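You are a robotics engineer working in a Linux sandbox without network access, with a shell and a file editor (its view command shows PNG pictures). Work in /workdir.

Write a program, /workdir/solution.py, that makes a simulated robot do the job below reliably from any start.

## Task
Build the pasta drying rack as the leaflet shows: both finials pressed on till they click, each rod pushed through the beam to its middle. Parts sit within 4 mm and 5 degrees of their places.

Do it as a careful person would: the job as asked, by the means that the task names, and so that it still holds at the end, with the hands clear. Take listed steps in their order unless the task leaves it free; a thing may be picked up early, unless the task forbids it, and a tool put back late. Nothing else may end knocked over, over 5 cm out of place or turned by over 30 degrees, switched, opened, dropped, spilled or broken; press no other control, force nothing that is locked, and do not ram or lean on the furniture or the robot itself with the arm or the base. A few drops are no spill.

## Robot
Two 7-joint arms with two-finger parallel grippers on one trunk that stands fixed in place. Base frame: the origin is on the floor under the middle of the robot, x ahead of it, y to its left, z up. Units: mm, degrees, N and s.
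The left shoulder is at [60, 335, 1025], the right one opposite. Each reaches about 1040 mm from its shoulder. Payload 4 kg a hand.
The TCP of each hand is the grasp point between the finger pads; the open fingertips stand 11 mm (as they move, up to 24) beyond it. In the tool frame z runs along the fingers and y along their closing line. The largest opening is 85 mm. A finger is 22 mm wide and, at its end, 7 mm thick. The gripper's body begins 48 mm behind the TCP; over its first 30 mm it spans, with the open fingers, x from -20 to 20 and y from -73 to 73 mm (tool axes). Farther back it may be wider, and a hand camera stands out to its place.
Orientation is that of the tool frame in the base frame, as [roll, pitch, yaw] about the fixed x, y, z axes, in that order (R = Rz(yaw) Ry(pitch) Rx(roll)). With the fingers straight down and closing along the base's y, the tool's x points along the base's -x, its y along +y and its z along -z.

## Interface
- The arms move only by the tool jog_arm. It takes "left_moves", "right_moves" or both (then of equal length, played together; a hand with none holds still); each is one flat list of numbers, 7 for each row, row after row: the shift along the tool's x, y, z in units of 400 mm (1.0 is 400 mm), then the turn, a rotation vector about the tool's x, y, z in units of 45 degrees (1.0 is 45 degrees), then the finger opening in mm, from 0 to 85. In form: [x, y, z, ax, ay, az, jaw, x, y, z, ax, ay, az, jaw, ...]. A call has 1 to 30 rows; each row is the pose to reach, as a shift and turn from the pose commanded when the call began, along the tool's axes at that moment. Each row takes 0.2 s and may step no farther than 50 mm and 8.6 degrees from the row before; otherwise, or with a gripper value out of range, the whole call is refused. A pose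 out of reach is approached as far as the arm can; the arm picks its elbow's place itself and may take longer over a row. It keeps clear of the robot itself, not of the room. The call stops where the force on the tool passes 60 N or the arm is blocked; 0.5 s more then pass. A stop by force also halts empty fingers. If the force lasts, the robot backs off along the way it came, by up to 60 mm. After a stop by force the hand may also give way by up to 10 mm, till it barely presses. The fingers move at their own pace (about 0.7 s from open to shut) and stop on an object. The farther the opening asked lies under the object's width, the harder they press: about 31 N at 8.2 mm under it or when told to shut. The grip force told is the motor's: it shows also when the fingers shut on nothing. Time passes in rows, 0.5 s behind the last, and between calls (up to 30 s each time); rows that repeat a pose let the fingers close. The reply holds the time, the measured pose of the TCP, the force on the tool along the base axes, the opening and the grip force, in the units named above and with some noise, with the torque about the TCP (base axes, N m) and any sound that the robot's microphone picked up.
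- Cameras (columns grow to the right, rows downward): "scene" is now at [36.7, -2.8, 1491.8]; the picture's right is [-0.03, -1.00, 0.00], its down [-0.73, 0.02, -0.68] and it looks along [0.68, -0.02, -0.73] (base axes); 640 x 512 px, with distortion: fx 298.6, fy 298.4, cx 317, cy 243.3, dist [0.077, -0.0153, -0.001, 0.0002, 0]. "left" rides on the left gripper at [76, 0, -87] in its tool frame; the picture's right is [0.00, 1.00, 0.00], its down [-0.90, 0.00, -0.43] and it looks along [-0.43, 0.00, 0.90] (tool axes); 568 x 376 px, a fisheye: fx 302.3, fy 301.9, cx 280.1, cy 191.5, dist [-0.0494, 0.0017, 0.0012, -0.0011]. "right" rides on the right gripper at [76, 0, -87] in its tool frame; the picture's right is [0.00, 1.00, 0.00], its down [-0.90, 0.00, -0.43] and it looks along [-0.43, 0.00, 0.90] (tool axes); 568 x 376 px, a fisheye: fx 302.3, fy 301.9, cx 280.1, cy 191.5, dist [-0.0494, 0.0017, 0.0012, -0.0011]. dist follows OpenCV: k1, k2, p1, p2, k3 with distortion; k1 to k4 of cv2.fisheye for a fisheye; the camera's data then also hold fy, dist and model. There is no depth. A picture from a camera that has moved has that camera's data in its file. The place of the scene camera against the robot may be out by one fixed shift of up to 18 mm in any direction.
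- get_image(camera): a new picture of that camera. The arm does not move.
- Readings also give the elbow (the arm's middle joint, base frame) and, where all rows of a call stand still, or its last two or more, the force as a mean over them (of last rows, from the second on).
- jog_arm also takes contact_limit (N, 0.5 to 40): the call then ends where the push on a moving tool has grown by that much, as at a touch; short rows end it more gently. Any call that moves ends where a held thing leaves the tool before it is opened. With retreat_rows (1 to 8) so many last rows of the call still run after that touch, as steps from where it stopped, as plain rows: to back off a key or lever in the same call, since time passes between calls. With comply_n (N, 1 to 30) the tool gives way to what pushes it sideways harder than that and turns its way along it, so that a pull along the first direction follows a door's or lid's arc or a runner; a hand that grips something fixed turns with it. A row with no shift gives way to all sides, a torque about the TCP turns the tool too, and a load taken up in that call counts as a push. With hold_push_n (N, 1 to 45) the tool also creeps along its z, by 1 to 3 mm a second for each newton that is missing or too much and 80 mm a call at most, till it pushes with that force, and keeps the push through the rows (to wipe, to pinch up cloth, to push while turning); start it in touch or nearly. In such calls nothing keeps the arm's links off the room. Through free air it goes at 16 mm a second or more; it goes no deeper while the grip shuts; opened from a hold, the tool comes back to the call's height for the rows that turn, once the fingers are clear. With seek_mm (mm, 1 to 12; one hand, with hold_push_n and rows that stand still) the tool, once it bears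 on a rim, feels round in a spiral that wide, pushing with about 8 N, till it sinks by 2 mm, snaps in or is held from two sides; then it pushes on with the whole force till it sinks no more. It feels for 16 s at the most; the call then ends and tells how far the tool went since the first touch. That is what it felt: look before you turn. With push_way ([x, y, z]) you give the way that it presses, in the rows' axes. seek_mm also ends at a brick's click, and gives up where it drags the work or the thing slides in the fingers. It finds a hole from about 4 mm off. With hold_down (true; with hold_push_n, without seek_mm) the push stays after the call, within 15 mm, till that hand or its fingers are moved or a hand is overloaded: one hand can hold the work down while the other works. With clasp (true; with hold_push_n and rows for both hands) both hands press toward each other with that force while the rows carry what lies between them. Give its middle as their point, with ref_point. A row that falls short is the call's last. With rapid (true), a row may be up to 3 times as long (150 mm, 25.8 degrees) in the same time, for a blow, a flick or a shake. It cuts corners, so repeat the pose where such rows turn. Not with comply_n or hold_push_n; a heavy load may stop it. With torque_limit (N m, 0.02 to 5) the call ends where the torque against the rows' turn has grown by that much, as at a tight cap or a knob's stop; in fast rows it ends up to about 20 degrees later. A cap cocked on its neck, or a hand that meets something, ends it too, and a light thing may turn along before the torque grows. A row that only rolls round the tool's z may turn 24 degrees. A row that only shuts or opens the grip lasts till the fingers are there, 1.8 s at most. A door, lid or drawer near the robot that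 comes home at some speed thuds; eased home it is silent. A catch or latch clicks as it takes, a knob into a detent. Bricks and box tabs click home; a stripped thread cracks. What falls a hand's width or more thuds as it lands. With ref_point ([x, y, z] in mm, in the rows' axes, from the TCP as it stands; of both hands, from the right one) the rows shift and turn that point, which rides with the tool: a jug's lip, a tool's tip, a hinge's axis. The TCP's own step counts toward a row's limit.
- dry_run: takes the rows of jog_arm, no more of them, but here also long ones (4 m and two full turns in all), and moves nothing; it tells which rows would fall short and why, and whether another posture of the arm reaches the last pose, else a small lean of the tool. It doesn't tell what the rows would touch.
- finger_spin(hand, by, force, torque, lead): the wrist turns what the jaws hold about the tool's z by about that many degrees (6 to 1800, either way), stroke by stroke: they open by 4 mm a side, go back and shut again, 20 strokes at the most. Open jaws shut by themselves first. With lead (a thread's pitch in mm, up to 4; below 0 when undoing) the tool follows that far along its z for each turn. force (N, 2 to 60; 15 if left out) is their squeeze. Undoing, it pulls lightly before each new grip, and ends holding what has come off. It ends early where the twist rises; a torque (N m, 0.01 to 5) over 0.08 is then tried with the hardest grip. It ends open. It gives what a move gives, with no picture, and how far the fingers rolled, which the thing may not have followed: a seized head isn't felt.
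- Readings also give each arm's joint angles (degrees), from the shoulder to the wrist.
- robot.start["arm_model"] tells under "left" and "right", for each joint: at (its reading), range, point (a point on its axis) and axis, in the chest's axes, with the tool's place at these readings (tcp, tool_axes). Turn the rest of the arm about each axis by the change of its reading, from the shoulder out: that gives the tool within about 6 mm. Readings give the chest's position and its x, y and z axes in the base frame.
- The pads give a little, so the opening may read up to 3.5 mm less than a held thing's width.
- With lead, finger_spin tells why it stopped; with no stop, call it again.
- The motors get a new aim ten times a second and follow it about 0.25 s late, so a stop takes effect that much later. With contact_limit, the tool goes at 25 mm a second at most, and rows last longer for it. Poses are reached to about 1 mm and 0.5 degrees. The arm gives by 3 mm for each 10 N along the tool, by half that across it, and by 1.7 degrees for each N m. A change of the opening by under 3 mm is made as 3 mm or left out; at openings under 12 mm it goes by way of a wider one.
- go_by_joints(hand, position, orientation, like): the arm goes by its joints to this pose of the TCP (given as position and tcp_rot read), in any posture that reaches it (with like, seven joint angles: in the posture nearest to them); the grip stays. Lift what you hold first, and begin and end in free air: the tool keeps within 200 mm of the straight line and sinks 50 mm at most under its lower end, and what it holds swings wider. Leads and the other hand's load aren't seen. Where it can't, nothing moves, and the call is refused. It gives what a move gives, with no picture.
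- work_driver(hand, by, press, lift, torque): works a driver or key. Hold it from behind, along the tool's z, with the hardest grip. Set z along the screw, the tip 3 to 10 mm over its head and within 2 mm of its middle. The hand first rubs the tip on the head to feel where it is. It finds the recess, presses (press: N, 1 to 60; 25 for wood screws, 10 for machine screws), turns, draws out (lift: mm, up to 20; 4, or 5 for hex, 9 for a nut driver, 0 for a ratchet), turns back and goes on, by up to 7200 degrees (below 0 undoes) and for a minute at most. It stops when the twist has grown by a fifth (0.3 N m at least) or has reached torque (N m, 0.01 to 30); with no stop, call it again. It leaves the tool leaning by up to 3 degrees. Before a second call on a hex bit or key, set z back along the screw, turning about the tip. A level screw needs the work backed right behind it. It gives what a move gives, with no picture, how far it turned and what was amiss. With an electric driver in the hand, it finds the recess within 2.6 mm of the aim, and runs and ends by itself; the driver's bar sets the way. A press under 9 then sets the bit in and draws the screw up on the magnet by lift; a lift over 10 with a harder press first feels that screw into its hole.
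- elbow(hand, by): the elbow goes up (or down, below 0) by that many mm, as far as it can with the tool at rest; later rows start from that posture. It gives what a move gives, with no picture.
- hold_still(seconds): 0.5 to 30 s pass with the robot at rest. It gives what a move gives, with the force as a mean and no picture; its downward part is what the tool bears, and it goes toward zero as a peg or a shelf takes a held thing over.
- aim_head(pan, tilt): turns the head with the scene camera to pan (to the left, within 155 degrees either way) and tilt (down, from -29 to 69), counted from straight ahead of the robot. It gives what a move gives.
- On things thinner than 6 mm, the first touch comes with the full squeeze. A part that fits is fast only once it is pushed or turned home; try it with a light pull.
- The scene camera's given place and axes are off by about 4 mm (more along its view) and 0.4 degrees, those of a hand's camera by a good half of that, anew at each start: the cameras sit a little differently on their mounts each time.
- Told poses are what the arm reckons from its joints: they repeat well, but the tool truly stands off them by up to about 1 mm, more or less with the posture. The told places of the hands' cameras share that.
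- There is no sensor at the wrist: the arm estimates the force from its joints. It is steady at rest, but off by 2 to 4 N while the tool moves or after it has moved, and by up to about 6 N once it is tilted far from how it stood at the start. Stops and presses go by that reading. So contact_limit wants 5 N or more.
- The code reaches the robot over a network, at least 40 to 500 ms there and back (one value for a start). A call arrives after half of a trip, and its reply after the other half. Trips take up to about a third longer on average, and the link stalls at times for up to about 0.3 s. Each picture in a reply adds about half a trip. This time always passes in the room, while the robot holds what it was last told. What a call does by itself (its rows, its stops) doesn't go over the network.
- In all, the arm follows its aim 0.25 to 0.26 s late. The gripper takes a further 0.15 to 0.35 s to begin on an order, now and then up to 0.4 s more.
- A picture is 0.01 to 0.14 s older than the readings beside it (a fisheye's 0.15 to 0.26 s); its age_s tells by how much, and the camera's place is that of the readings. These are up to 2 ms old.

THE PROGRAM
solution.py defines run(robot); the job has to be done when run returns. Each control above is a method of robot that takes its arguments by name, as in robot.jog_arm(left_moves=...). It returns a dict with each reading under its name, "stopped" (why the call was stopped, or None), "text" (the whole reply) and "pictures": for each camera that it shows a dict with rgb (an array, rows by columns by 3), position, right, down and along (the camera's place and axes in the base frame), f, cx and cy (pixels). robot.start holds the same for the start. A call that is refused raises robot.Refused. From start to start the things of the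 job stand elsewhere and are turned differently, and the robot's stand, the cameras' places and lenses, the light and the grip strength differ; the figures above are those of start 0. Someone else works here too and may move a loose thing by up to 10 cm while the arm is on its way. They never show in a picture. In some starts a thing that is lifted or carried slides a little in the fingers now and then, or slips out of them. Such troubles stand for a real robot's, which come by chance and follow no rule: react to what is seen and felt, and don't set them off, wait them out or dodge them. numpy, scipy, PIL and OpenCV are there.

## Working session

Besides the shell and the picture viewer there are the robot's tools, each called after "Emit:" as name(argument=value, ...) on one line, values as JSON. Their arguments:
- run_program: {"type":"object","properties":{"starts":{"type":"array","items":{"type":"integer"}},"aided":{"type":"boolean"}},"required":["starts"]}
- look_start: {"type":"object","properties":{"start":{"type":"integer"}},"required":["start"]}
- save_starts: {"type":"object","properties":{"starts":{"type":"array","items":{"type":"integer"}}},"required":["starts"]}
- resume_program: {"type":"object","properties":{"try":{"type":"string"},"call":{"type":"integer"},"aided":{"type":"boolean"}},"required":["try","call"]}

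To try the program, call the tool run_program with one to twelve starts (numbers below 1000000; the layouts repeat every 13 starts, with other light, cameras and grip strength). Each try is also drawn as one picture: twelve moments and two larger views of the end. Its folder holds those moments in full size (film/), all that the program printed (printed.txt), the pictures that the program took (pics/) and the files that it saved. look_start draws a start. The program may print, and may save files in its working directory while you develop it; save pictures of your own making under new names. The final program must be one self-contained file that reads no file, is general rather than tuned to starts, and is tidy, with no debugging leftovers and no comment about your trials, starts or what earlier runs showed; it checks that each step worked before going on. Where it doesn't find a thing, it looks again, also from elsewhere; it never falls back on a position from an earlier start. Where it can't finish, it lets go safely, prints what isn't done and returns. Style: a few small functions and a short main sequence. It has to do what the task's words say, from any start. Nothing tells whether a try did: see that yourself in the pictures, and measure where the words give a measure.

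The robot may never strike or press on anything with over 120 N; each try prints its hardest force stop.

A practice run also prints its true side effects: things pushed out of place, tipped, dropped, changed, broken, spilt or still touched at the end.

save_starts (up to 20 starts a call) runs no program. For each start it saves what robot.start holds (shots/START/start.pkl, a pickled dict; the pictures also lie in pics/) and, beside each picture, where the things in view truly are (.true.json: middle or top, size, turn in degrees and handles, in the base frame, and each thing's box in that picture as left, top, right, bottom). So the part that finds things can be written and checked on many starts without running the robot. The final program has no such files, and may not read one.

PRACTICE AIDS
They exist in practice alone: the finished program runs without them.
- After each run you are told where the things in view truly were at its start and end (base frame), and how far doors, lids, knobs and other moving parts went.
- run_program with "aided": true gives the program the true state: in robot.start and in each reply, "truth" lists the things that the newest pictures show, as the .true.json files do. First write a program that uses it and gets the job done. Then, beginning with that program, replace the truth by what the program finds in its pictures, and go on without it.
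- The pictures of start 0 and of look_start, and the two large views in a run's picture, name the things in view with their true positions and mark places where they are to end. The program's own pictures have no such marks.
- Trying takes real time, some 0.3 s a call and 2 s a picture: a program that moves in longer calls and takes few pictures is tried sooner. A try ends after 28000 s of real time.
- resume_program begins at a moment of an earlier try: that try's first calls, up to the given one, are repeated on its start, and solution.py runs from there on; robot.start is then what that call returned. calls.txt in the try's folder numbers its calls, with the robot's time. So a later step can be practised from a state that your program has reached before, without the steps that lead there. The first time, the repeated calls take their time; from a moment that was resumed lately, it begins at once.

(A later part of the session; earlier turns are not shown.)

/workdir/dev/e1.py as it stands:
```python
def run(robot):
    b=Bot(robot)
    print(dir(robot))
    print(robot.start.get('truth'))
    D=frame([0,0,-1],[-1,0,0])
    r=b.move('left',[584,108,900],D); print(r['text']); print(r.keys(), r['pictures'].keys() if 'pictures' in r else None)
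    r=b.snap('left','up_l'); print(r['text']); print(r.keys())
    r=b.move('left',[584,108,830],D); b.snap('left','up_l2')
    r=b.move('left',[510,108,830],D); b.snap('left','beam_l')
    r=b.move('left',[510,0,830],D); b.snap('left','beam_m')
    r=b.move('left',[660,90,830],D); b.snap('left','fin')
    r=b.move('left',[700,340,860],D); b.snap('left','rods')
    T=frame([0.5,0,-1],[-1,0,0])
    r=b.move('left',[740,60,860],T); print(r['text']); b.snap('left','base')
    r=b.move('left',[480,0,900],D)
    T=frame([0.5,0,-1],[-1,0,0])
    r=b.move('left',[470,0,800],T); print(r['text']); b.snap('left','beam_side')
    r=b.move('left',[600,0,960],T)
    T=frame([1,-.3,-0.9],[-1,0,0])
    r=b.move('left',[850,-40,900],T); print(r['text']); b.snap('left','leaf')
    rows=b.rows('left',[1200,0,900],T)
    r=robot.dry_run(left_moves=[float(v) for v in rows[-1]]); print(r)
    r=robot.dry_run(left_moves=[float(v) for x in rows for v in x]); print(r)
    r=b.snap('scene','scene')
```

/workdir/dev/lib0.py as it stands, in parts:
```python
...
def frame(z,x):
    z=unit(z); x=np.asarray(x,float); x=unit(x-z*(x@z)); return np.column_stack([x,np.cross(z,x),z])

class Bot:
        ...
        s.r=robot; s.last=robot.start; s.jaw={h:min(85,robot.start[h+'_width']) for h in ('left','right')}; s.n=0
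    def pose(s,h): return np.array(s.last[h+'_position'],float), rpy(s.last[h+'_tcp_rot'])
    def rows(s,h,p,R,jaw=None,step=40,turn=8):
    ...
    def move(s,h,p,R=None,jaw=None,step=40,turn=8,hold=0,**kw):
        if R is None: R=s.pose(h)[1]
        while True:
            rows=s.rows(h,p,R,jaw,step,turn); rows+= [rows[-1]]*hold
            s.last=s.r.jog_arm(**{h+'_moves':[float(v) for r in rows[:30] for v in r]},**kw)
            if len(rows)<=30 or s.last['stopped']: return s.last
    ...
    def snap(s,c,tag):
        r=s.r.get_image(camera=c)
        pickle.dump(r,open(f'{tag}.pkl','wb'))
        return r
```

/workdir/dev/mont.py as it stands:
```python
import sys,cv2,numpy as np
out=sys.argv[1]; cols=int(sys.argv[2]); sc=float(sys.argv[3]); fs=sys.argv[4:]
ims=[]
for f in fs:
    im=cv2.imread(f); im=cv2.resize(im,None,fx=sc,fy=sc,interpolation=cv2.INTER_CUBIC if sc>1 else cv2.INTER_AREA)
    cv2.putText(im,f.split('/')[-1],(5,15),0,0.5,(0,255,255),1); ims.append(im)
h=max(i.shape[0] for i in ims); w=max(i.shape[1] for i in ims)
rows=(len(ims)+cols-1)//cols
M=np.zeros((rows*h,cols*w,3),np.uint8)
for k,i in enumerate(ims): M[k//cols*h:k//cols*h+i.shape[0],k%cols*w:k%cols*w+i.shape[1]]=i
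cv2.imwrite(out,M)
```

View /workdir/pics/a.png

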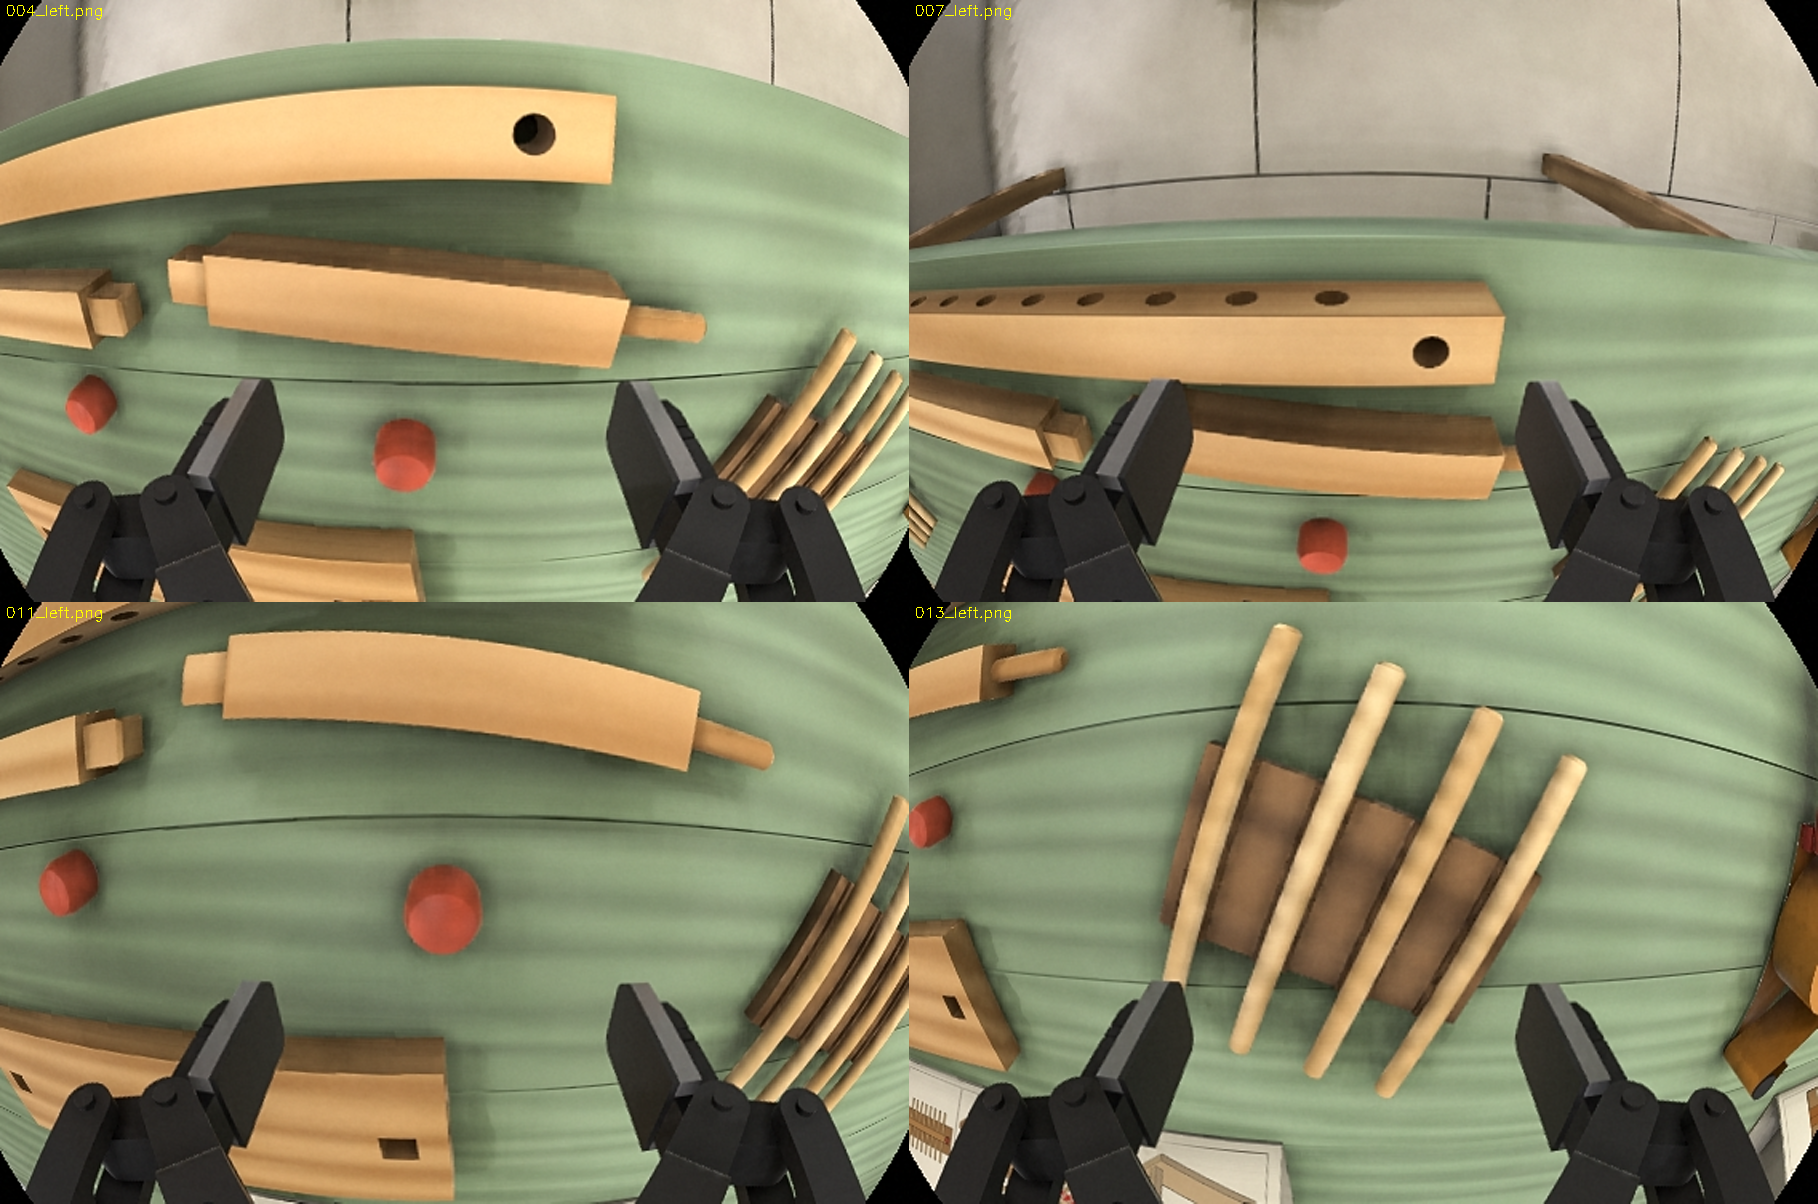

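View /workdir/pics/b.png

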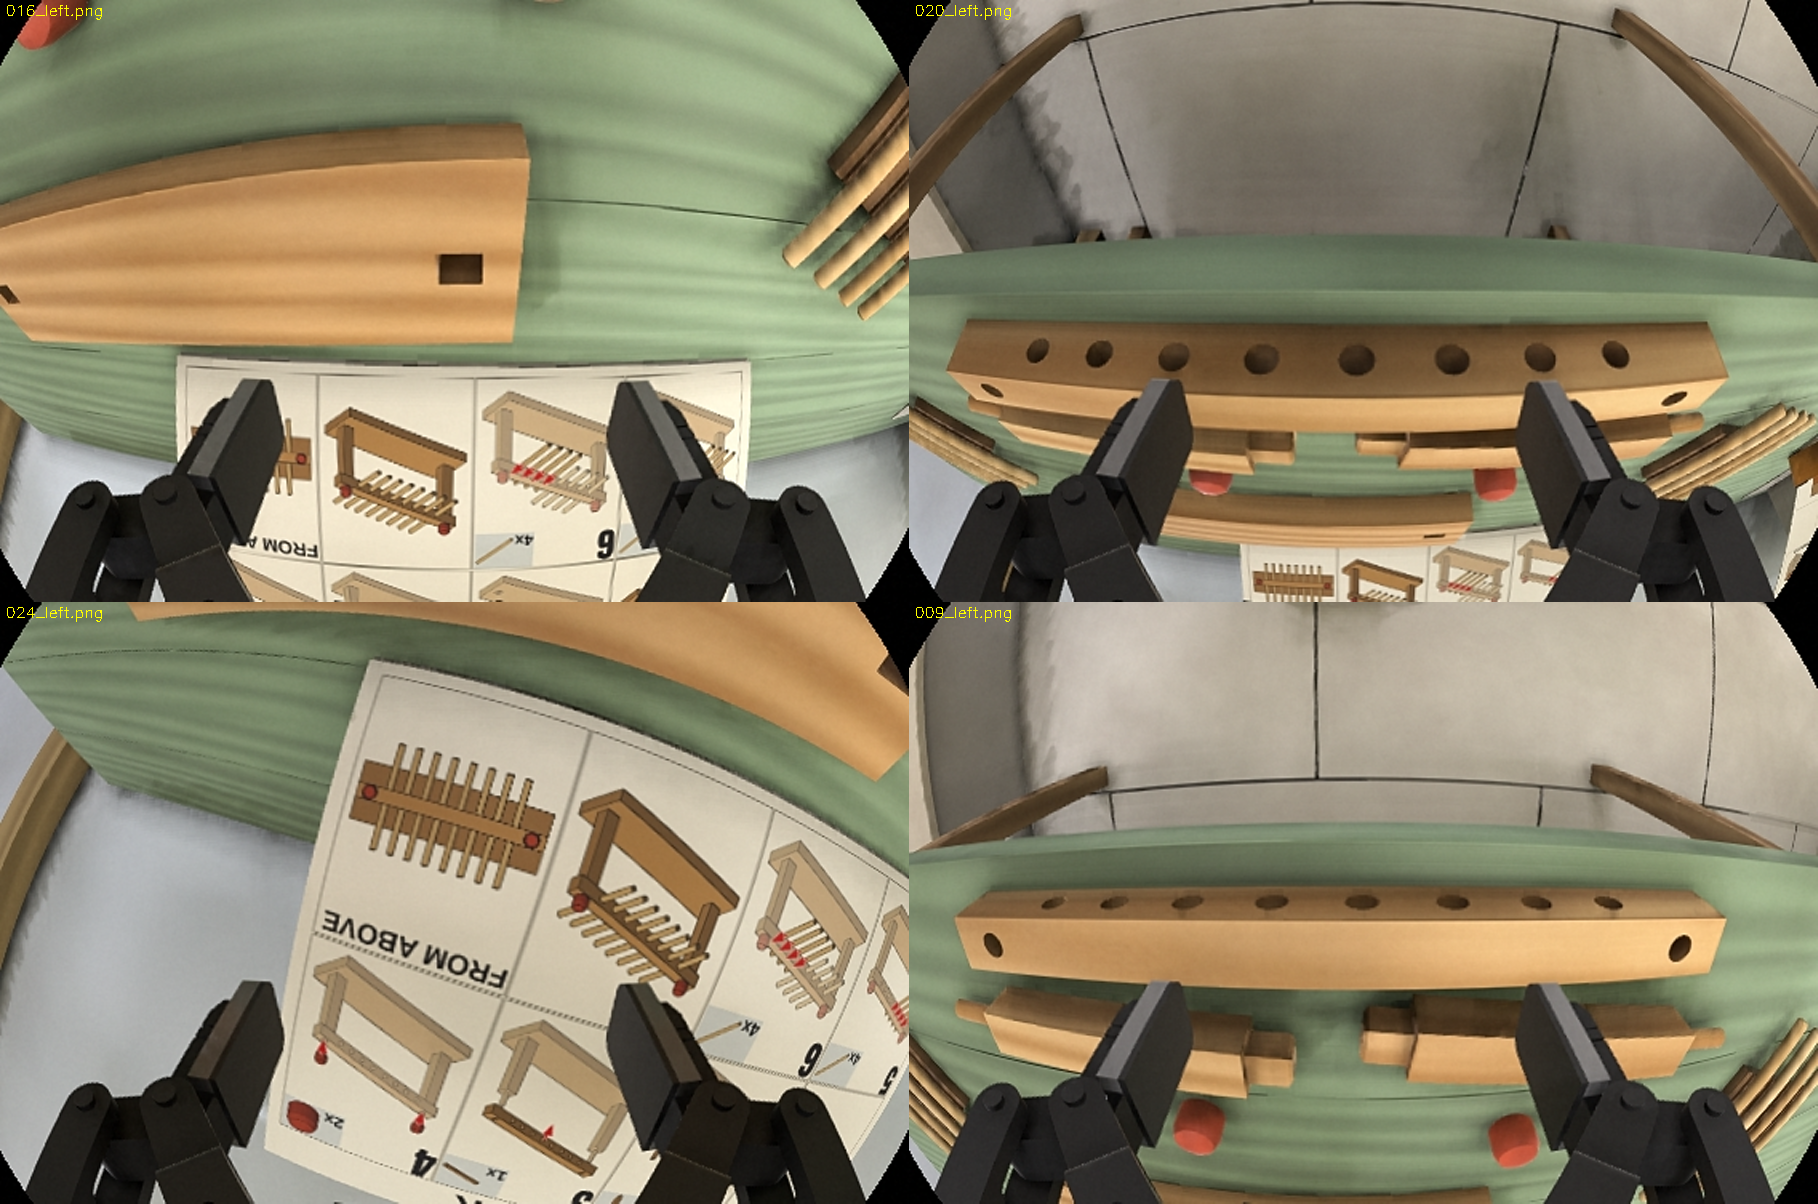

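```bash
cd /workdir; cat > dev/cam.py <<'EOF'
import numpy as np, cv2, pickle, json
class Cam:
    def __init__(s,p):
        s.rgb=p['rgb']; s.o=np.array(p['position'],float)
        A=np.array([p['right'],p['down'],p['along']],float); u,_,v=np.linalg.svd(A); s.A=u@v
        s.f=np.array([p['f'],p.get('fy',p['f'])]); s.c=np.array([p['cx'],p['cy']]); s.k=np.array(p['dist'],float); s.fish=p['model']=='fisheye'
    def px(s,P):
        q=(np.asarray(P,float)-s.o)@s.A.T; k=s.k
        if s.fish:
            r=np.hypot(q[...,0],q[...,1])+1e-9; t=np.arctan2(r,q[...,2]); t2=t*t
            d=t*(1+t2*(k[0]+t2*(k[1]+t2*(k[2]+t2*k[3])))); d=np.where(t<1.35,d,9)
            xy=q[...,:2]*(d/r)[...,None]
        else:
            z=np.maximum(q[...,2],1e-3); x=q[...,0]/z; y=q[...,1]/z; r2=x*x+y*y
            g=np.where(r2<2.6,1+r2*(k[0]+r2*(k[1]+r2*k[4])),9)
            xy=np.stack([x*g+2*k[2]*x*y+k[3]*(r2+2*x*x),y*g+k[2]*(r2+2*y*y)+2*k[3]*x*y],-1)
        return xy*s.f+s.c
    def plane(s,o,u,v,nu,nv,res):
        a=(np.arange(nu)-(nu-1)/2)*res; b=(np.arange(nv)-(nv-1)/2)*res
        P=np.asarray(o,float)+a[None,:,None]*np.asarray(u)+b[:,None,None]*np.asarray(v)
        m=s.px(P).astype(np.float32)
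        return cv2.remap(s.rgb,m[...,0],m[...,1],cv2.INTER_CUBIC)
def load(f):
    if f.endswith('.pkl'):
        r=pickle.load(open(f,'rb')); return Cam(list(r['pictures'].values())[0])
    p=json.load(open(f.replace('.png','.json'))); p['rgb']=cv2.imread(f)[...,::-1].copy(); return Cam(p)
def grid(im,res,step=10):
    im=np.ascontiguousarray(im[...,::-1]); h,w=im.shape[:2]
    for k in range(-100,101):
        x=int(round((w-1)/2+k*step/res)); y=int(round((h-1)/2+k*step/res))
        if 0<=x<w:
            im[::6,x]=(255,0,0); 
            if k%2==0: cv2.putText(im,str(k*step),(x-10,12),0,0.4,(255,255,255),1)
        if 0<=y<h:
            im[y,::6]=(255,0,0); cv2.putText(im,str(k*step),(0,y),0,0.4,(255,255,255),1)
    return im
EOF
cat > dev/t1.py <<'EOF'
import sys; sys.path.insert(0,'dev')
from cam import *
D='runs/003_start0/'
def ax(y): y=np.radians(y); return np.array([np.cos(y),np.sin(y),0]),np.array([np.sin(y),-np.cos(y),0])
res=0.22; W=1800
out=[]
u,v=ax(83)
out.append(grid(load(D+'up_l2.pkl').plane([584,108,768],u,v,W,220,res),res))
out.append(grid(load(D+'fin.pkl').plane([584,108,763],u,v,W,220,res),res))
out.append(grid(load(D+'fin.pkl').plane([584,108,754],u,v,W,220,res),res))
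u,v=ax(90)
out.append(grid(load(D+'beam_m.pkl').plane([523,-15,770],u,v,W,220,res),res))
out.append(grid(load(D+'beam_side.pkl').plane([509,-15,755],u,[0,0,-1],W,220,res),res))
u,v=ax(93)
out.append(grid(load(D+'base.pkl').plane([794,-82,767],u,v,W,560,res),res))
cv2.imwrite('pics/a.png',np.vstack(out))
EOF
python3 dev/t1.py
```

```text
(no output)
```

View /workdir/pics/a.png

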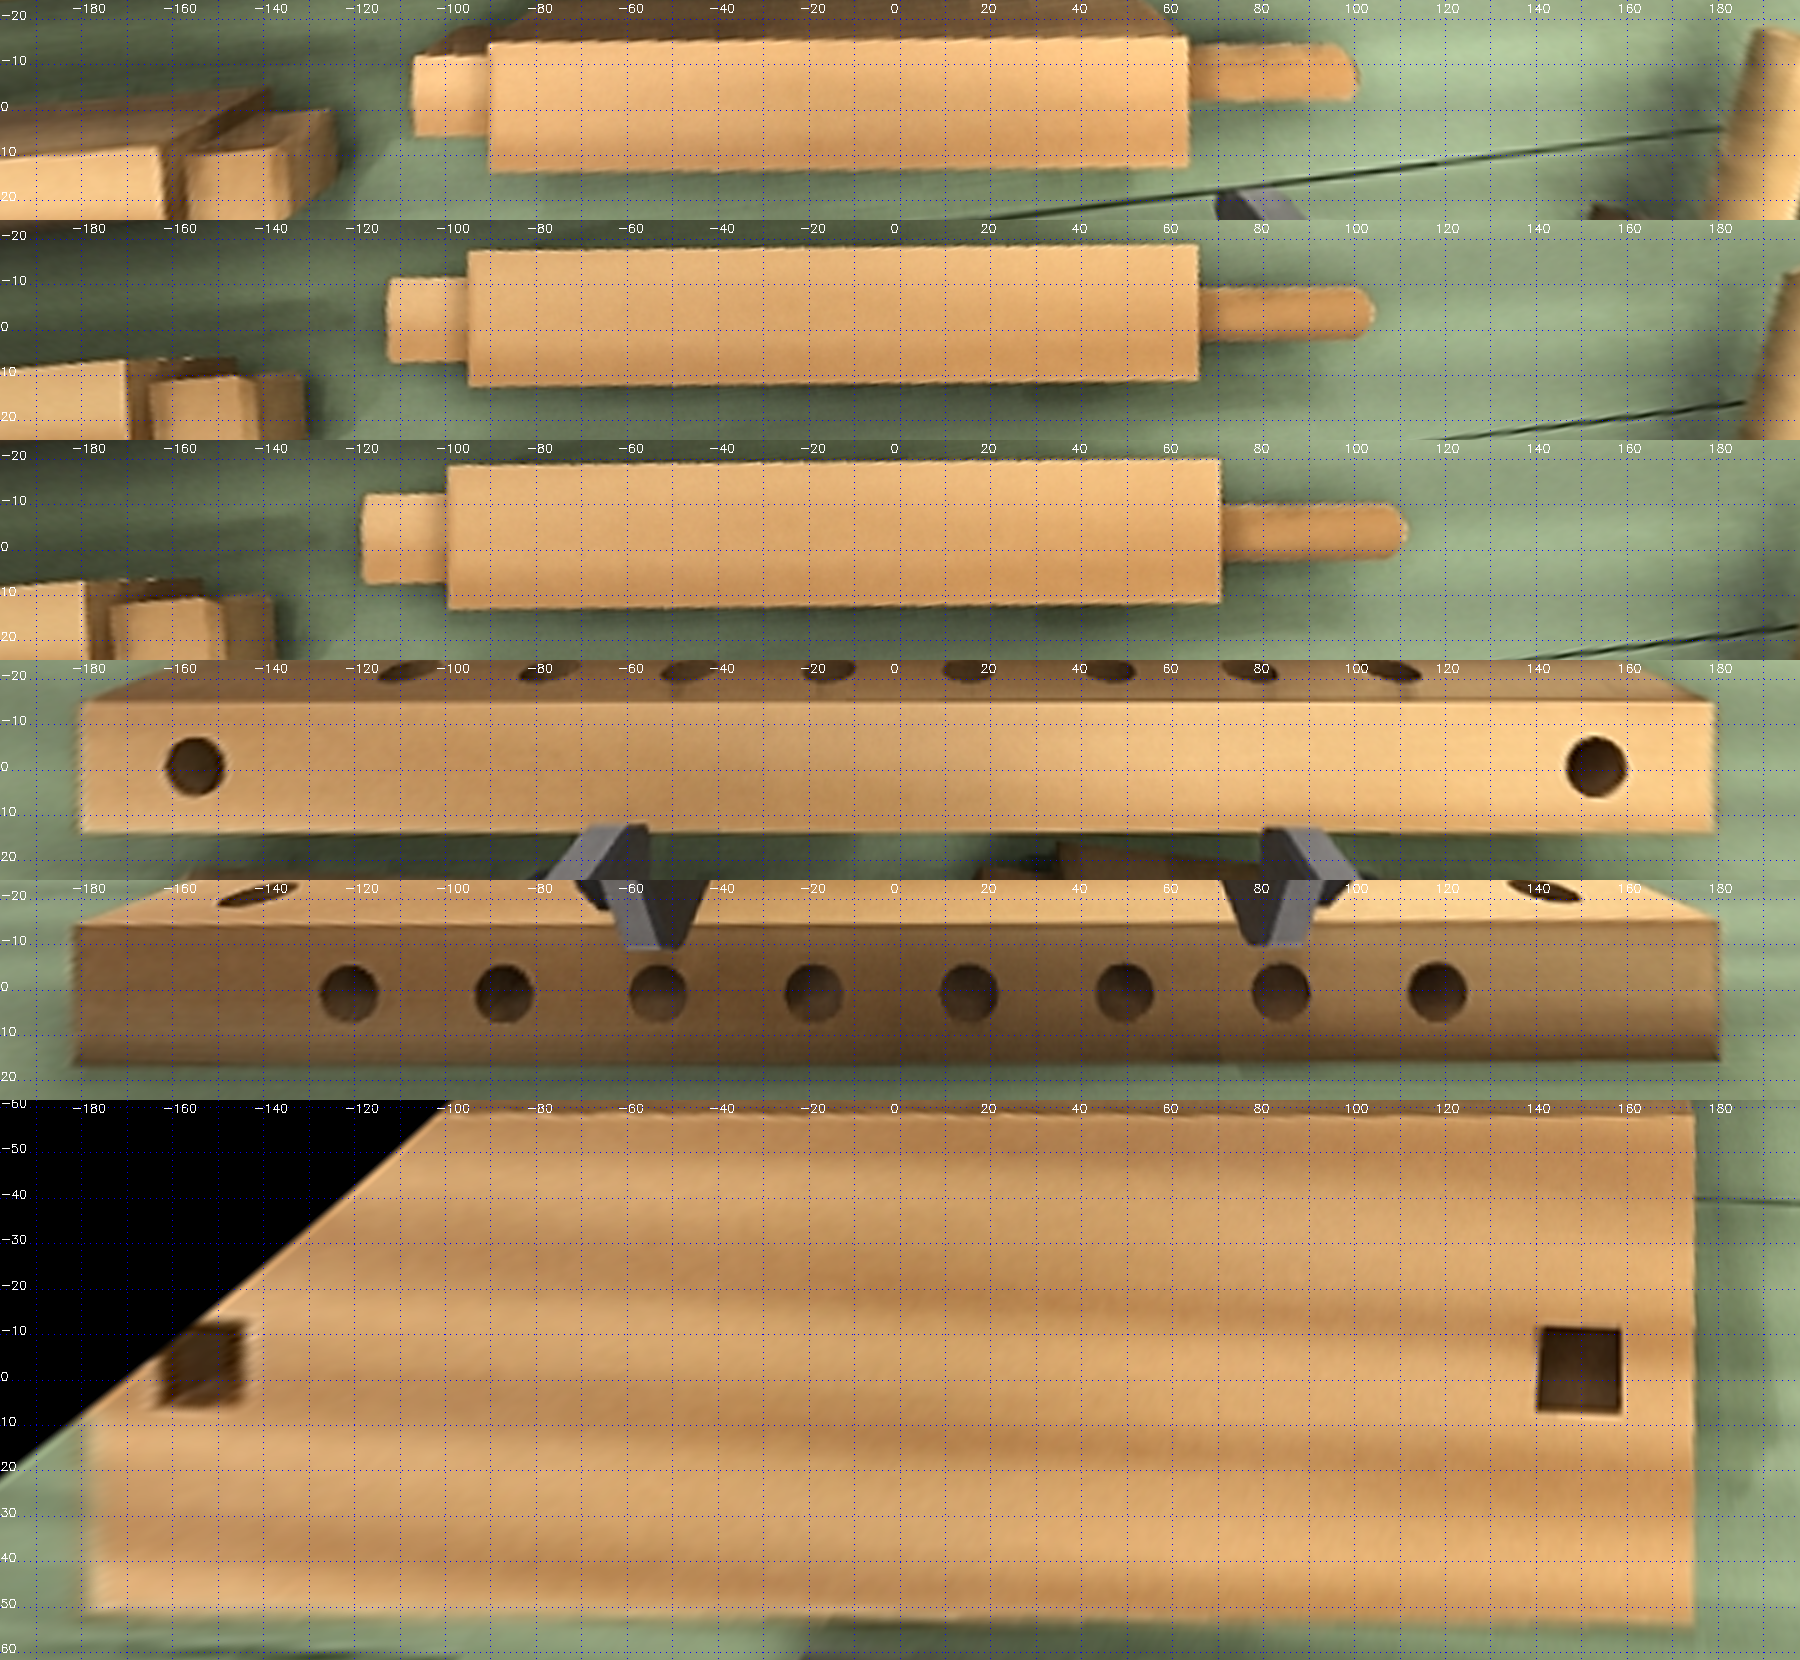

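```bash
cd /workdir; cat > dev/kin.py <<'EOF'
class Kin:
    def __init__(s,start,h):
        m=start['arm_model'][h]; C=np.array(start['chest axes'],float); o=np.array(start['chest position'],float)
        s.at=np.array(m['at']); s.lim=np.array(m['range']); s.pt=o+np.array(m['point'])@C
        s.ax=np.array(m['axis'])@C; s.ax/=np.linalg.norm(s.ax,axis=1)[:,None]
        s.tcp=o+np.array(m['tcp'])@C; s.R=(np.array(m['tool_axes'])@C).T
        s.K=np.array([np.cross(np.eye(3),a) for a in s.ax]); s.K2=s.K@s.K
    def fk(s,q):
        t=np.radians(q-s.at); n=len(q)
        R=np.tile(np.eye(3),(n,1,1)); d=np.zeros((n,3)); P=[];A=[]
        for j in range(7):
            P.append(R@s.pt[j]+d); A.append(R@s.ax[j])
            R=R@(np.eye(3)+np.sin(t[:,j])[:,None,None]*s.K[j]+(1-np.cos(t[:,j]))[:,None,None]*s.K2[j])
            d=P[-1]-R@s.pt[j]
        return R@s.tcp+d,R@s.R,np.stack(P,1),np.stack(A,1)
    def ik(s,p,R,q,it=40):
        q=np.array(q,float)
        for _ in range(it):
            t,Q,P,A=s.fk(q)
            e=np.hstack([p-t,300*Rot.from_matrix(R@Q.transpose(0,2,1)).as_rotvec()])
            J=np.concatenate([np.cross(A,t[:,None]-P),300*A],2)
            dq=np.degrees(J@np.linalg.solve(J.transpose(0,2,1)@J+400*np.eye(6),e[...,None]))[...,0]
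            dq*=np.minimum(1,25/(np.abs(dq).max(1,keepdims=True)+1e-9))
            q=q+dq; q[:,::2]=(q[:,::2]+180)%360-180; q[:,1::2]=np.clip(q[:,1::2],s.lim[1::2,0],s.lim[1::2,1])
        return q,np.linalg.norm(e,axis=1),P
EOF
cat > dev/e2.py <<'EOF'
Z=np.array([0,0,1.])
def dirv(a): return np.array([np.cos(np.radians(a)),np.sin(np.radians(a)),0])
def show(r,h,tag=''):
    print(tag,r['t'],r['stopped'],r[h+'_position'],r[h+'_tcp_rot'],'F',r[h+'_force'],'T',r[h+'_wrist_torque'],'w',r[h+'_width'],r[h+'_finger_force'],r[h+'_joint angles'],
      {k:v for k,v in r.items() if k not in('stopped','text','t','truth','pictures') and not k.startswith(('left_','right_','chest','head'))})
def truth(r,names=None):
    for t in r['truth']:
        if names is None or any(n in t['name'] for n in names): print('    ',t['name'],t['centre'],t['yaw'],t['tilt'],t['foot_top_z'])
def run(robot):
    b=Bot(robot); h='left'
    u=dirv(83); c=np.array([584,108,754.]); s=np.sqrt(.5)
    G=frame(-s*u-s*Z,-s*u+s*Z); g=c+u*15+Z*13.5
    show(b.move(h,g+Z*150,G,jaw=44),h,'pre')
    show(b.move(h,g+Z*40,G,jaw=44),h,'pre2'); b.snap(h,'pre')
    show(b.move(h,g,G,step=15),h,'at')
    show(b.move(h,g,G,jaw=0),h,'shut'); b.snap(h,'grip')
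    p0,R0=b.pose(h)
    tip=R0.T@(c-u*107.5-p0); print('tip',tip)
    show(b.move(h,g+Z*180,G),h,'lift'); r=b.snap(h,'lift'); truth(r,['upright'])
    f=dirv(3)
    P=frame(s*f-s*Z,-s*f-s*Z)
    hole=np.array([794,-82,767])+150*dirv(93)
    show(b.move(h,hole+Z*80-P@tip,P),h,'over')
    show(b.move(h,hole+Z*6-P@tip,P),h,'over');r=b.snap(h,'over'); truth(r,['upright','base'])
    show(b.move(h,hole-Z*25-P@tip,P,step=4,contact_limit=8),h,'down');r=b.snap(h,'down'); truth(r,['upright','base'])
    b.snap('scene','sc')
EOF
cat dev/lib0.py dev/e2.py > solution.py
```

```text
(no output)
```

Emit:
run_program(starts=[0], aided=true)

```text
start 0: the program ran to its end; ended at 15 s after 14 calls; force stops 0; side effects: pr post0 is still touched; picture: runs/004_start0/film.png
truly, at the start (base frame, mm): pasta rack base middle [794.0, -82.0, 753.0], turned -87.0 degrees; rack upright middle [584.0, 108.0, 754.0], turned -97.0 degrees; rack upright middle [584.0, -137.0, 754.0], turned -92.0 degrees; rack beam middle [523.0, -15.0, 755.0], turned 90.0 degrees; drying rod middle [739.0, 395.0, 756.0], turned -112.0 degrees; drying rod middle [723.0, 357.0, 756.0], turned -112.0 degrees; drying rod middle [707.0, 318.0, 756.0], turned -112.0 degrees; drying rod middle [691.0, 279.0, 756.0], turned -112.0 degrees; drying rod middle [670.0, -365.0, 756.0], turned -51.0 degrees; drying rod middle [696.0, -397.0, 756.0], turned -51.0 degrees; drying rod middle [723.0, -430.0, 756.0], turned -51.0 degrees; drying rod middle [749.0, -463.0, 756.0], turned -51.0 degrees; rack finial middle [662.0, 90.0, 754.0], turned -144.0 degrees; rack finial middle [649.0, -89.0, 754.0], turned -161.0 degrees
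truly, at the end (base frame, mm): pasta rack base middle [794.0, -82.0, 753.0], turned -87.0 degrees; rack upright middle [786.0, 68.0, 854.0], turned -177.0 degrees; rack upright middle [584.0, -137.0, 754.0], turned -92.0 degrees; rack beam middle [523.0, -15.0, 755.0], turned 90.0 degrees; drying rod middle [739.0, 395.0, 756.0], turned -112.0 degrees; drying rod middle [723.0, 357.0, 756.0], turned -112.0 degrees; drying rod middle [707.0, 318.0, 756.0], turned -112.0 degrees; drying rod middle [691.0, 279.0, 756.0], turned -112.0 degrees; drying rod middle [670.0, -365.0, 756.0], turned -51.0 degrees; drying rod middle [696.0, -397.0, 756.0], turned -51.0 degrees; drying rod middle [723.0, -430.0, 756.0], turned -51.0 degrees; drying rod middle [749.0, -463.0, 756.0], turned -51.0 degrees; rack finial middle [662.0, 90.0, 754.0], turned -144.0 degrees; rack finial middle [649.0, -89.0, 754.0], turned -161.0 degrees; pasta rack leaflet middle [997.0, 79.0, 873.0], turned -91.0 degrees; rod rest middle [715.0, 337.0, 746.0], turned -112.0 degrees
pre 3.0 None [586.2, 123.1, 917.7] [179.6, -44.9, -96.6] F [-0.1, 2.4, 0.8] T [0.06, -0.02, 0.16] w 43.9 0.1 [-12.0, 47.2, -19.9, 80.1, -34.3, 63.5, 112.7] {"left joints allow a turn about the tool's z of": [130.0, -310.0]}
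pre2 4.1 None [585.9, 122.5, 807.5] [-179.5, -45.0, -97.5] F [1.2, 1.7, 0.0] T [0.04, 0.05, -0.02] w 43.9 0.1 [-12.0, 57.5, -19.5, 83.2, -36.1, 53.3, 122.8] {"left joints allow a turn about the tool's z of": [120.0, -320.0]}
at 5.4 None [585.6, 122.7, 767.3] [179.6, -44.9, -96.9] F [1.2, 3.2, 0.5] T [0.1, 0.07, 0.09] w 43.9 0.2 [-12.0, 62.0, -19.7, 82.5, -35.8, 50.7, 124.8] {"left joints allow a turn about the tool's z of": [120.0, -320.0]}
shut 6.6 None [585.8, 123.8, 767.3] [-179.7, -45.3, -96.9] F [1.2, 2.3, -0.6] T [-0.2, 0.04, -0.02] w 28.1 30.5 [-12.7, 62.0, -20.3, 83.2, -36.3, 49.9, 125.6] {"left joints allow a turn about the tool's z of": [120.0, -320.0]}
tip [77.34643293  0.58467256 97.06724568]
lift 8.3 None [585.7, 122.2, 947.5] [179.9, -44.9, -96.9] F [1.9, 2.9, -2.1] T [-0.08, 0.32, -0.07] w 28.1 30.5 [-11.6, 44.6, -19.2, 78.7, -34.6, 66.5, 110.6] {"left joints allow a turn about the tool's z of": [130.0, -300.0]}
     rack upright [584.0, 106.0, 934.0] -66.0 90 [919.0, 949.0]
     rack upright [584.0, -137.0, 754.0] -92.0 90 [740.0, 768.0]
over 11.9 None [772.0, 66.1, 969.8] [179.8, 45.1, -177.4] F [0.0, -1.3, 0.9] T [0.34, 0.36, 0.39] w 28.1 30.6 [34.7, 42.8, 10.6, 75.1, 34.6, 27.3, 121.9] {"left joints allow a turn about the tool's z of": [70.0, -360.0]}
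over 13.0 None [772.0, 65.8, 896.7] [180.0, 45.1, -176.7] F [-1.9, -0.4, 1.2] T [0.11, 0.19, 0.34] w 28.1 31.0 [38.4, 48.9, 17.0, 79.1, 37.6, 18.4, 112.9] {"left joints allow a turn about the tool's z of": [80.0, -360.0]}
     pasta rack base [794.0, -82.0, 753.0] -87.0 0 [740.0, 767.0]
     rack upright [785.0, 67.0, 880.0] -177.0 0 [773.0, 988.0]
     rack upright [584.0, -137.0, 754.0] -92.0 90 [740.0, 768.0]
down 15.3 None [773.3, 66.9, 869.5] [-179.9, 45.0, -177.2] F [-3.0, -0.5, 7.3] T [0.33, 0.32, 0.3] w 28.1 31.1 [39.1, 51.4, 19.0, 80.1, 38.5, 14.7, 110.6] {"left joints allow a turn about the tool's z of": [90.0, -360.0]}
     pasta rack base [794.0, -82.0, 753.0] -87.0 0 [740.0, 767.0]
     rack upright [786.0, 68.0, 854.0] -177.0 0 [746.0, 961.0]
     rack upright [584.0, -137.0, 754.0] -92.0 90 [740.0, 768.0]
```

```bash
cd /workdir; P=runs/004_start0/pics; ls $P | grep png; python3 dev/mont.py pics/a.png 3 1.1 $(ls $P/*.png | grep -v 000_)
```

```text
000_left.png
000_right.png
000_scene.png
003_left.png
007_left.png
009_left.png
013_left.png
015_left.png
016_scene.png
```

View /workdir/pics/a.png

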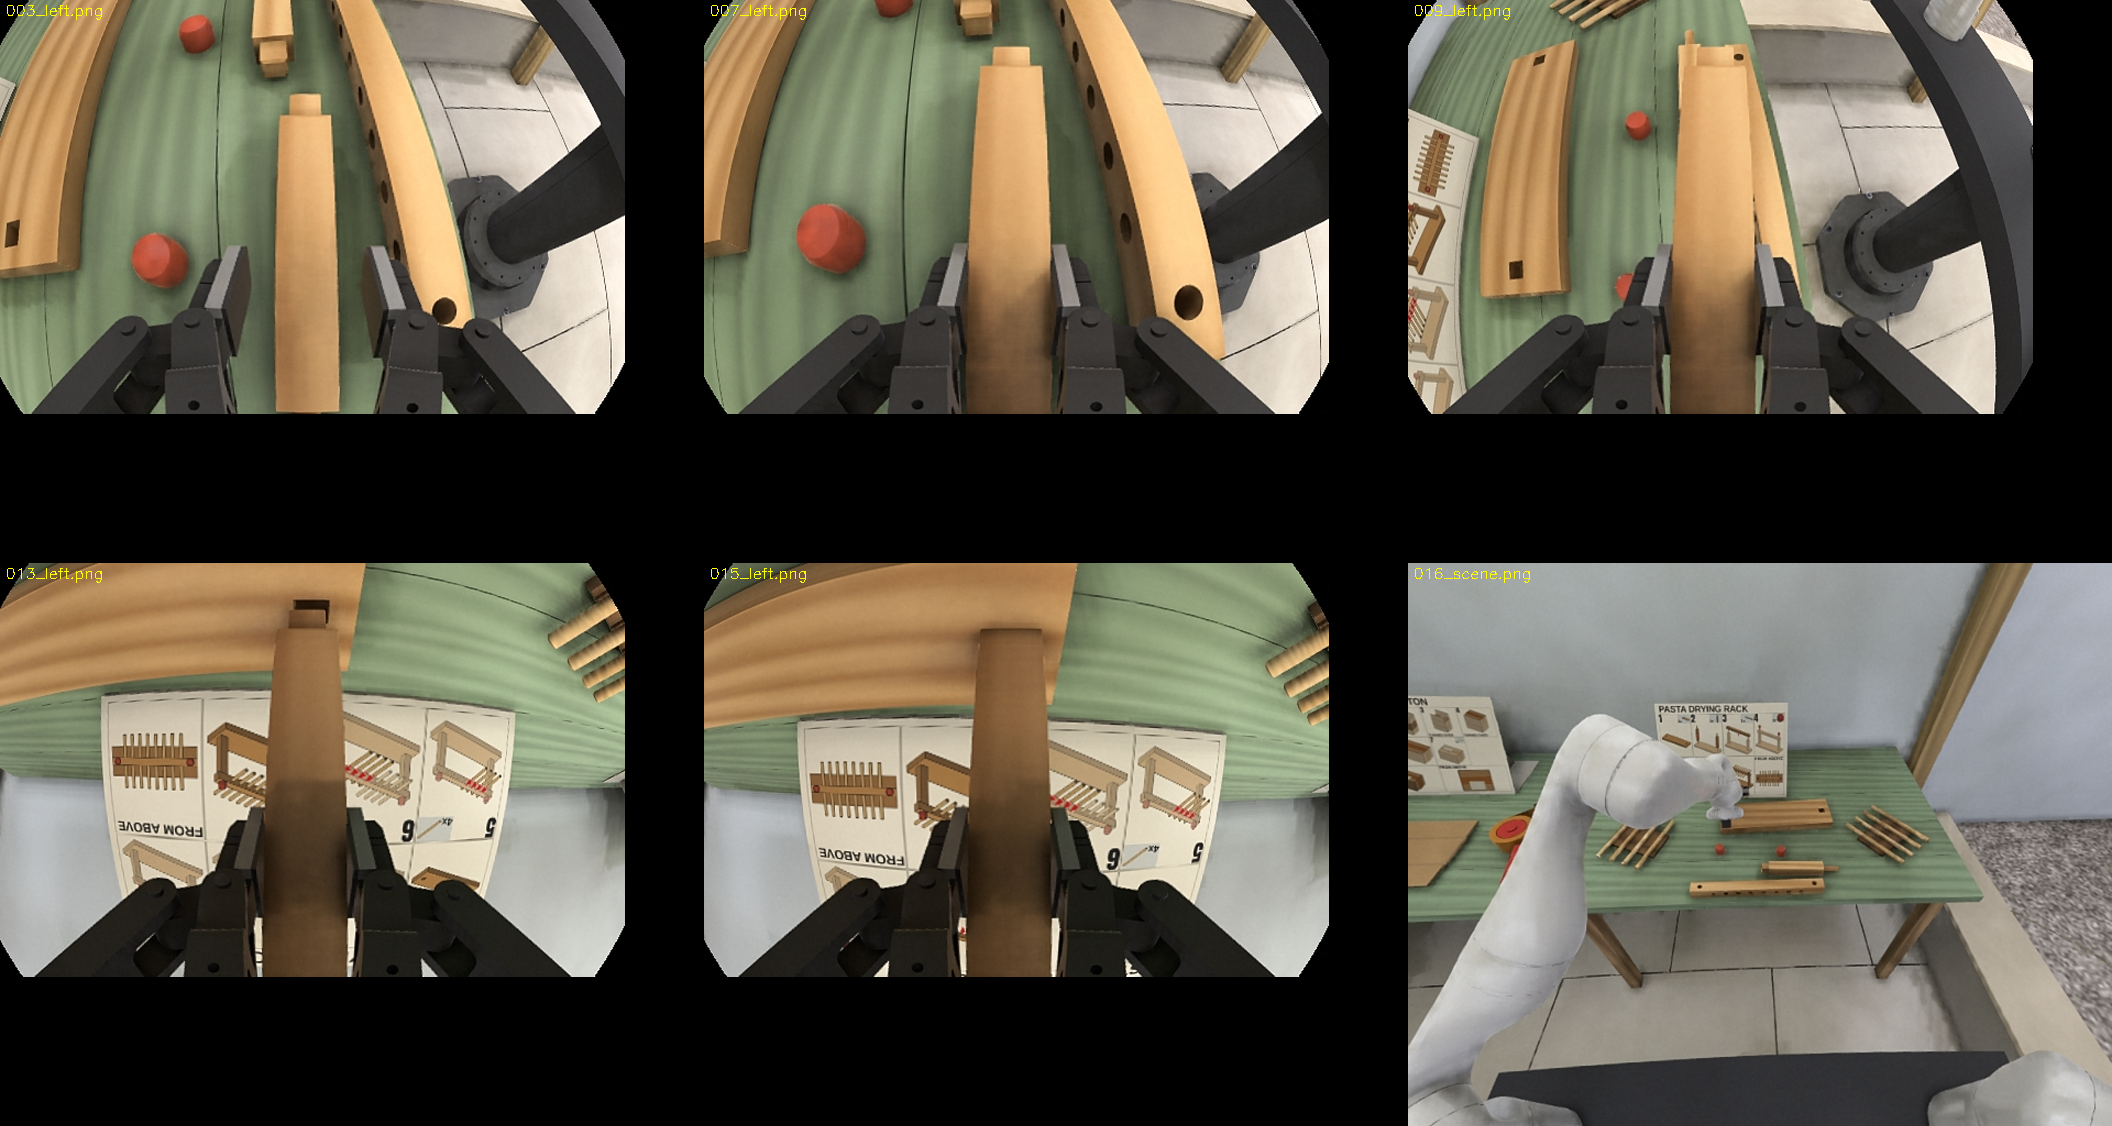

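```bash
cd /workdir; cat > dev/lib0.py <<'EOF'
import numpy as np, cv2, pickle, time
from scipy.spatial.transform import Rotation as Rot

def rpy(a): return Rot.from_euler('xyz', a, degrees=True).as_matrix()
def rv(v): return Rot.from_rotvec(np.radians(v)).as_matrix()
def unit(v): v=np.asarray(v,float); return v/np.linalg.norm(v)
def frame(z,x):
    z=unit(z); x=np.asarray(x,float); x=unit(x-z*(x@z)); return np.column_stack([x,np.cross(z,x),z])
Z=np.array([0,0,1.])
def dirv(a): return np.array([np.cos(np.radians(a)),np.sin(np.radians(a)),0])
def show(r,h,tag=''):
    print(tag,r['t'],r['stopped'],r[h+'_position'],r[h+'_tcp_rot'],'F',r[h+'_force'],'T',r[h+'_wrist_torque'],'w',r[h+'_width'],r[h+'_finger_force'],np.round(r[h+'_joint angles']).astype(int).tolist(),
      {k:v for k,v in r.items() if k not in('stopped','text','t','truth','pictures') and not k.startswith(('left_','right_','chest','head','left joints','right joints'))} or '')
def truth(r,names=None):
    for t in r['truth']:
        if names is None or any(n in t['name'] for n in names): print('    ',t['name'],t['centre'],t['yaw'],t['tilt'],t['foot_top_z'])

class Bot:
    def __init__(s,robot):
        s.r=robot; s.last=robot.start; s.jaw={h:(min(85,robot.start[h+'_width']) if robot.start[h+'_finger_force']<10 else 0) for h in ('left','right')}; s.n=0
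        s.cmd={h:s.pose(h) for h in s.jaw}
    def pose(s,h): return np.array(s.last[h+'_position'],float), rpy(s.last[h+'_tcp_rot'])
    def rows(s,h,p,R,jaw=None,step=40,turn=8):
        p0,R0=s.cmd[h]
        d=R0.T@(np.asarray(p,float)-p0); w=np.degrees(Rot.from_matrix(R0.T@R).as_rotvec())
        n=int(max(1,np.ceil(np.linalg.norm(d)/step),np.ceil(np.linalg.norm(w)/turn)))
        if jaw is not None: s.jaw[h]=jaw
        return [list(d*k/n/400)+list(w*k/n/45)+[s.jaw[h]] for k in range(1,n+1)]
    def move(s,h,p,R=None,jaw=None,step=40,turn=8,hold=0,tag=None,**kw):
        if R is None: R=s.cmd[h][1]
        while True:
            rows=s.rows(h,p,R,jaw,step,turn); rows+= [rows[-1]]*hold
            s.last=s.r.jog_arm(**{h+'_moves':[float(v) for r in rows[:30] for v in r]},**kw)
            e=np.array(rows[:30][-1]); p0,R0=s.cmd[h]; s.cmd[h]=(p0+R0@e[:3]*400,R0@rv(e[3:6]*45))
            err=s.pose(h)[0]-s.cmd[h][0]; er=np.degrees(Rot.from_matrix(s.pose(h)[1]@s.cmd[h][1].T).as_rotvec())
            if s.last['stopped'] or 'hold_push_n' in kw or np.linalg.norm(err)>15: s.cmd[h]=s.pose(h)
            if len(rows)<=30 or s.last['stopped']:
                show(s.last,h,f'{tag or ""} err {np.round(err,1)} {np.round(er,2)}'); return s.last
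    def call(s,name,**kw):
        s.last=getattr(s.r,name)(**kw); 
        if name=='go_by_joints': s.cmd[kw['hand']]=s.pose(kw['hand'])
        return s.last
    def snap(s,c,tag):
        r=s.r.get_image(camera=c)
        r['last']=s.last
        pickle.dump(r,open(f'{tag}.pkl','wb'))
        return r
EOF
cat > dev/e2.py <<'EOF'
s=np.sqrt(.5)
def upright(b,h,c,u,hole,f):
    G=frame(-s*u-s*Z,-s*u+s*Z); g=c+u*15+Z*13.5
    b.move(h,g+Z*150,G,jaw=44)
    b.move(h,g+Z*40,G,jaw=44); b.snap(h,h+'pre')
    b.move(h,g,G,step=15)
    b.move(h,g,G,jaw=0,tag='shut'); b.snap(h,h+'grip')
    p0,R0=b.pose(h)
    tip=R0.T@(c-u*107.5-p0); tip[1]=0
    b.move(h,g+Z*180,G)
    P=frame(s*f-s*Z,-s*f-s*Z)
    b.move(h,hole+Z*80-P@tip,P)
    b.move(h,hole+Z*6-P@tip,P,tag='over');r=b.snap(h,h+'over'); truth(r,['upright','base'])
    b.move(h,hole-Z*32-P@tip,P,step=4,contact_limit=20,tag='down');r=b.snap(h,h+'down'); truth(r,['upright','base'])
    p,R=b.pose(h)
    b.move(h,p+Z*3,P,jaw=60,tag='open')
    b.move(h,p-f*90+Z*30,P);r=b.snap(h,h+'done'); truth(r,['upright','base'])
def run(robot):
    b=Bot(robot)
    upright(b,'left',np.array([584,108,754.]),dirv(83),np.array([794,-82,767])+150*dirv(93),dirv(3))
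    b.move('left',[600,200,1000])
    b.move('right',[500,-300,1000])
    upright(b,'right',np.array([584,-137,754.]),dirv(-92),np.array([794,-82,767])-150*dirv(93),dirv(3))
    b.move('right',[600,-330,1000])
    # wobble: push the left pin sideways with shut fingers
    h='left'; hole=np.array([794,-82,767])+150*dirv(93); f=dirv(3)
    P=frame(s*f-s*Z,-s*f-s*Z)
    b.move(h,hole+Z*150-f*60,P,jaw=0); r=b.snap(h,'w0')
    b.move(h,hole+Z*150-f*34,P,step=3,contact_limit=5); r=b.snap(h,'w1'); truth(r,['upright','base'])
    b.move(h,hole+Z*150-f*30,P,step=3,contact_limit=5); r=b.snap(h,'w2'); truth(r,['upright','base'])
    b.move(h,hole+Z*150-f*26,P,step=3,contact_limit=5); r=b.snap(h,'w3'); truth(r,['upright','base'])
    b.move(h,hole+Z*150-f*60,P); r=b.snap(h,'w4'); truth(r,['upright','base'])
    b.snap('scene','sc')
EOF
cat dev/lib0.py dev/e2.py > solution.py
```

```text
(no output)
```

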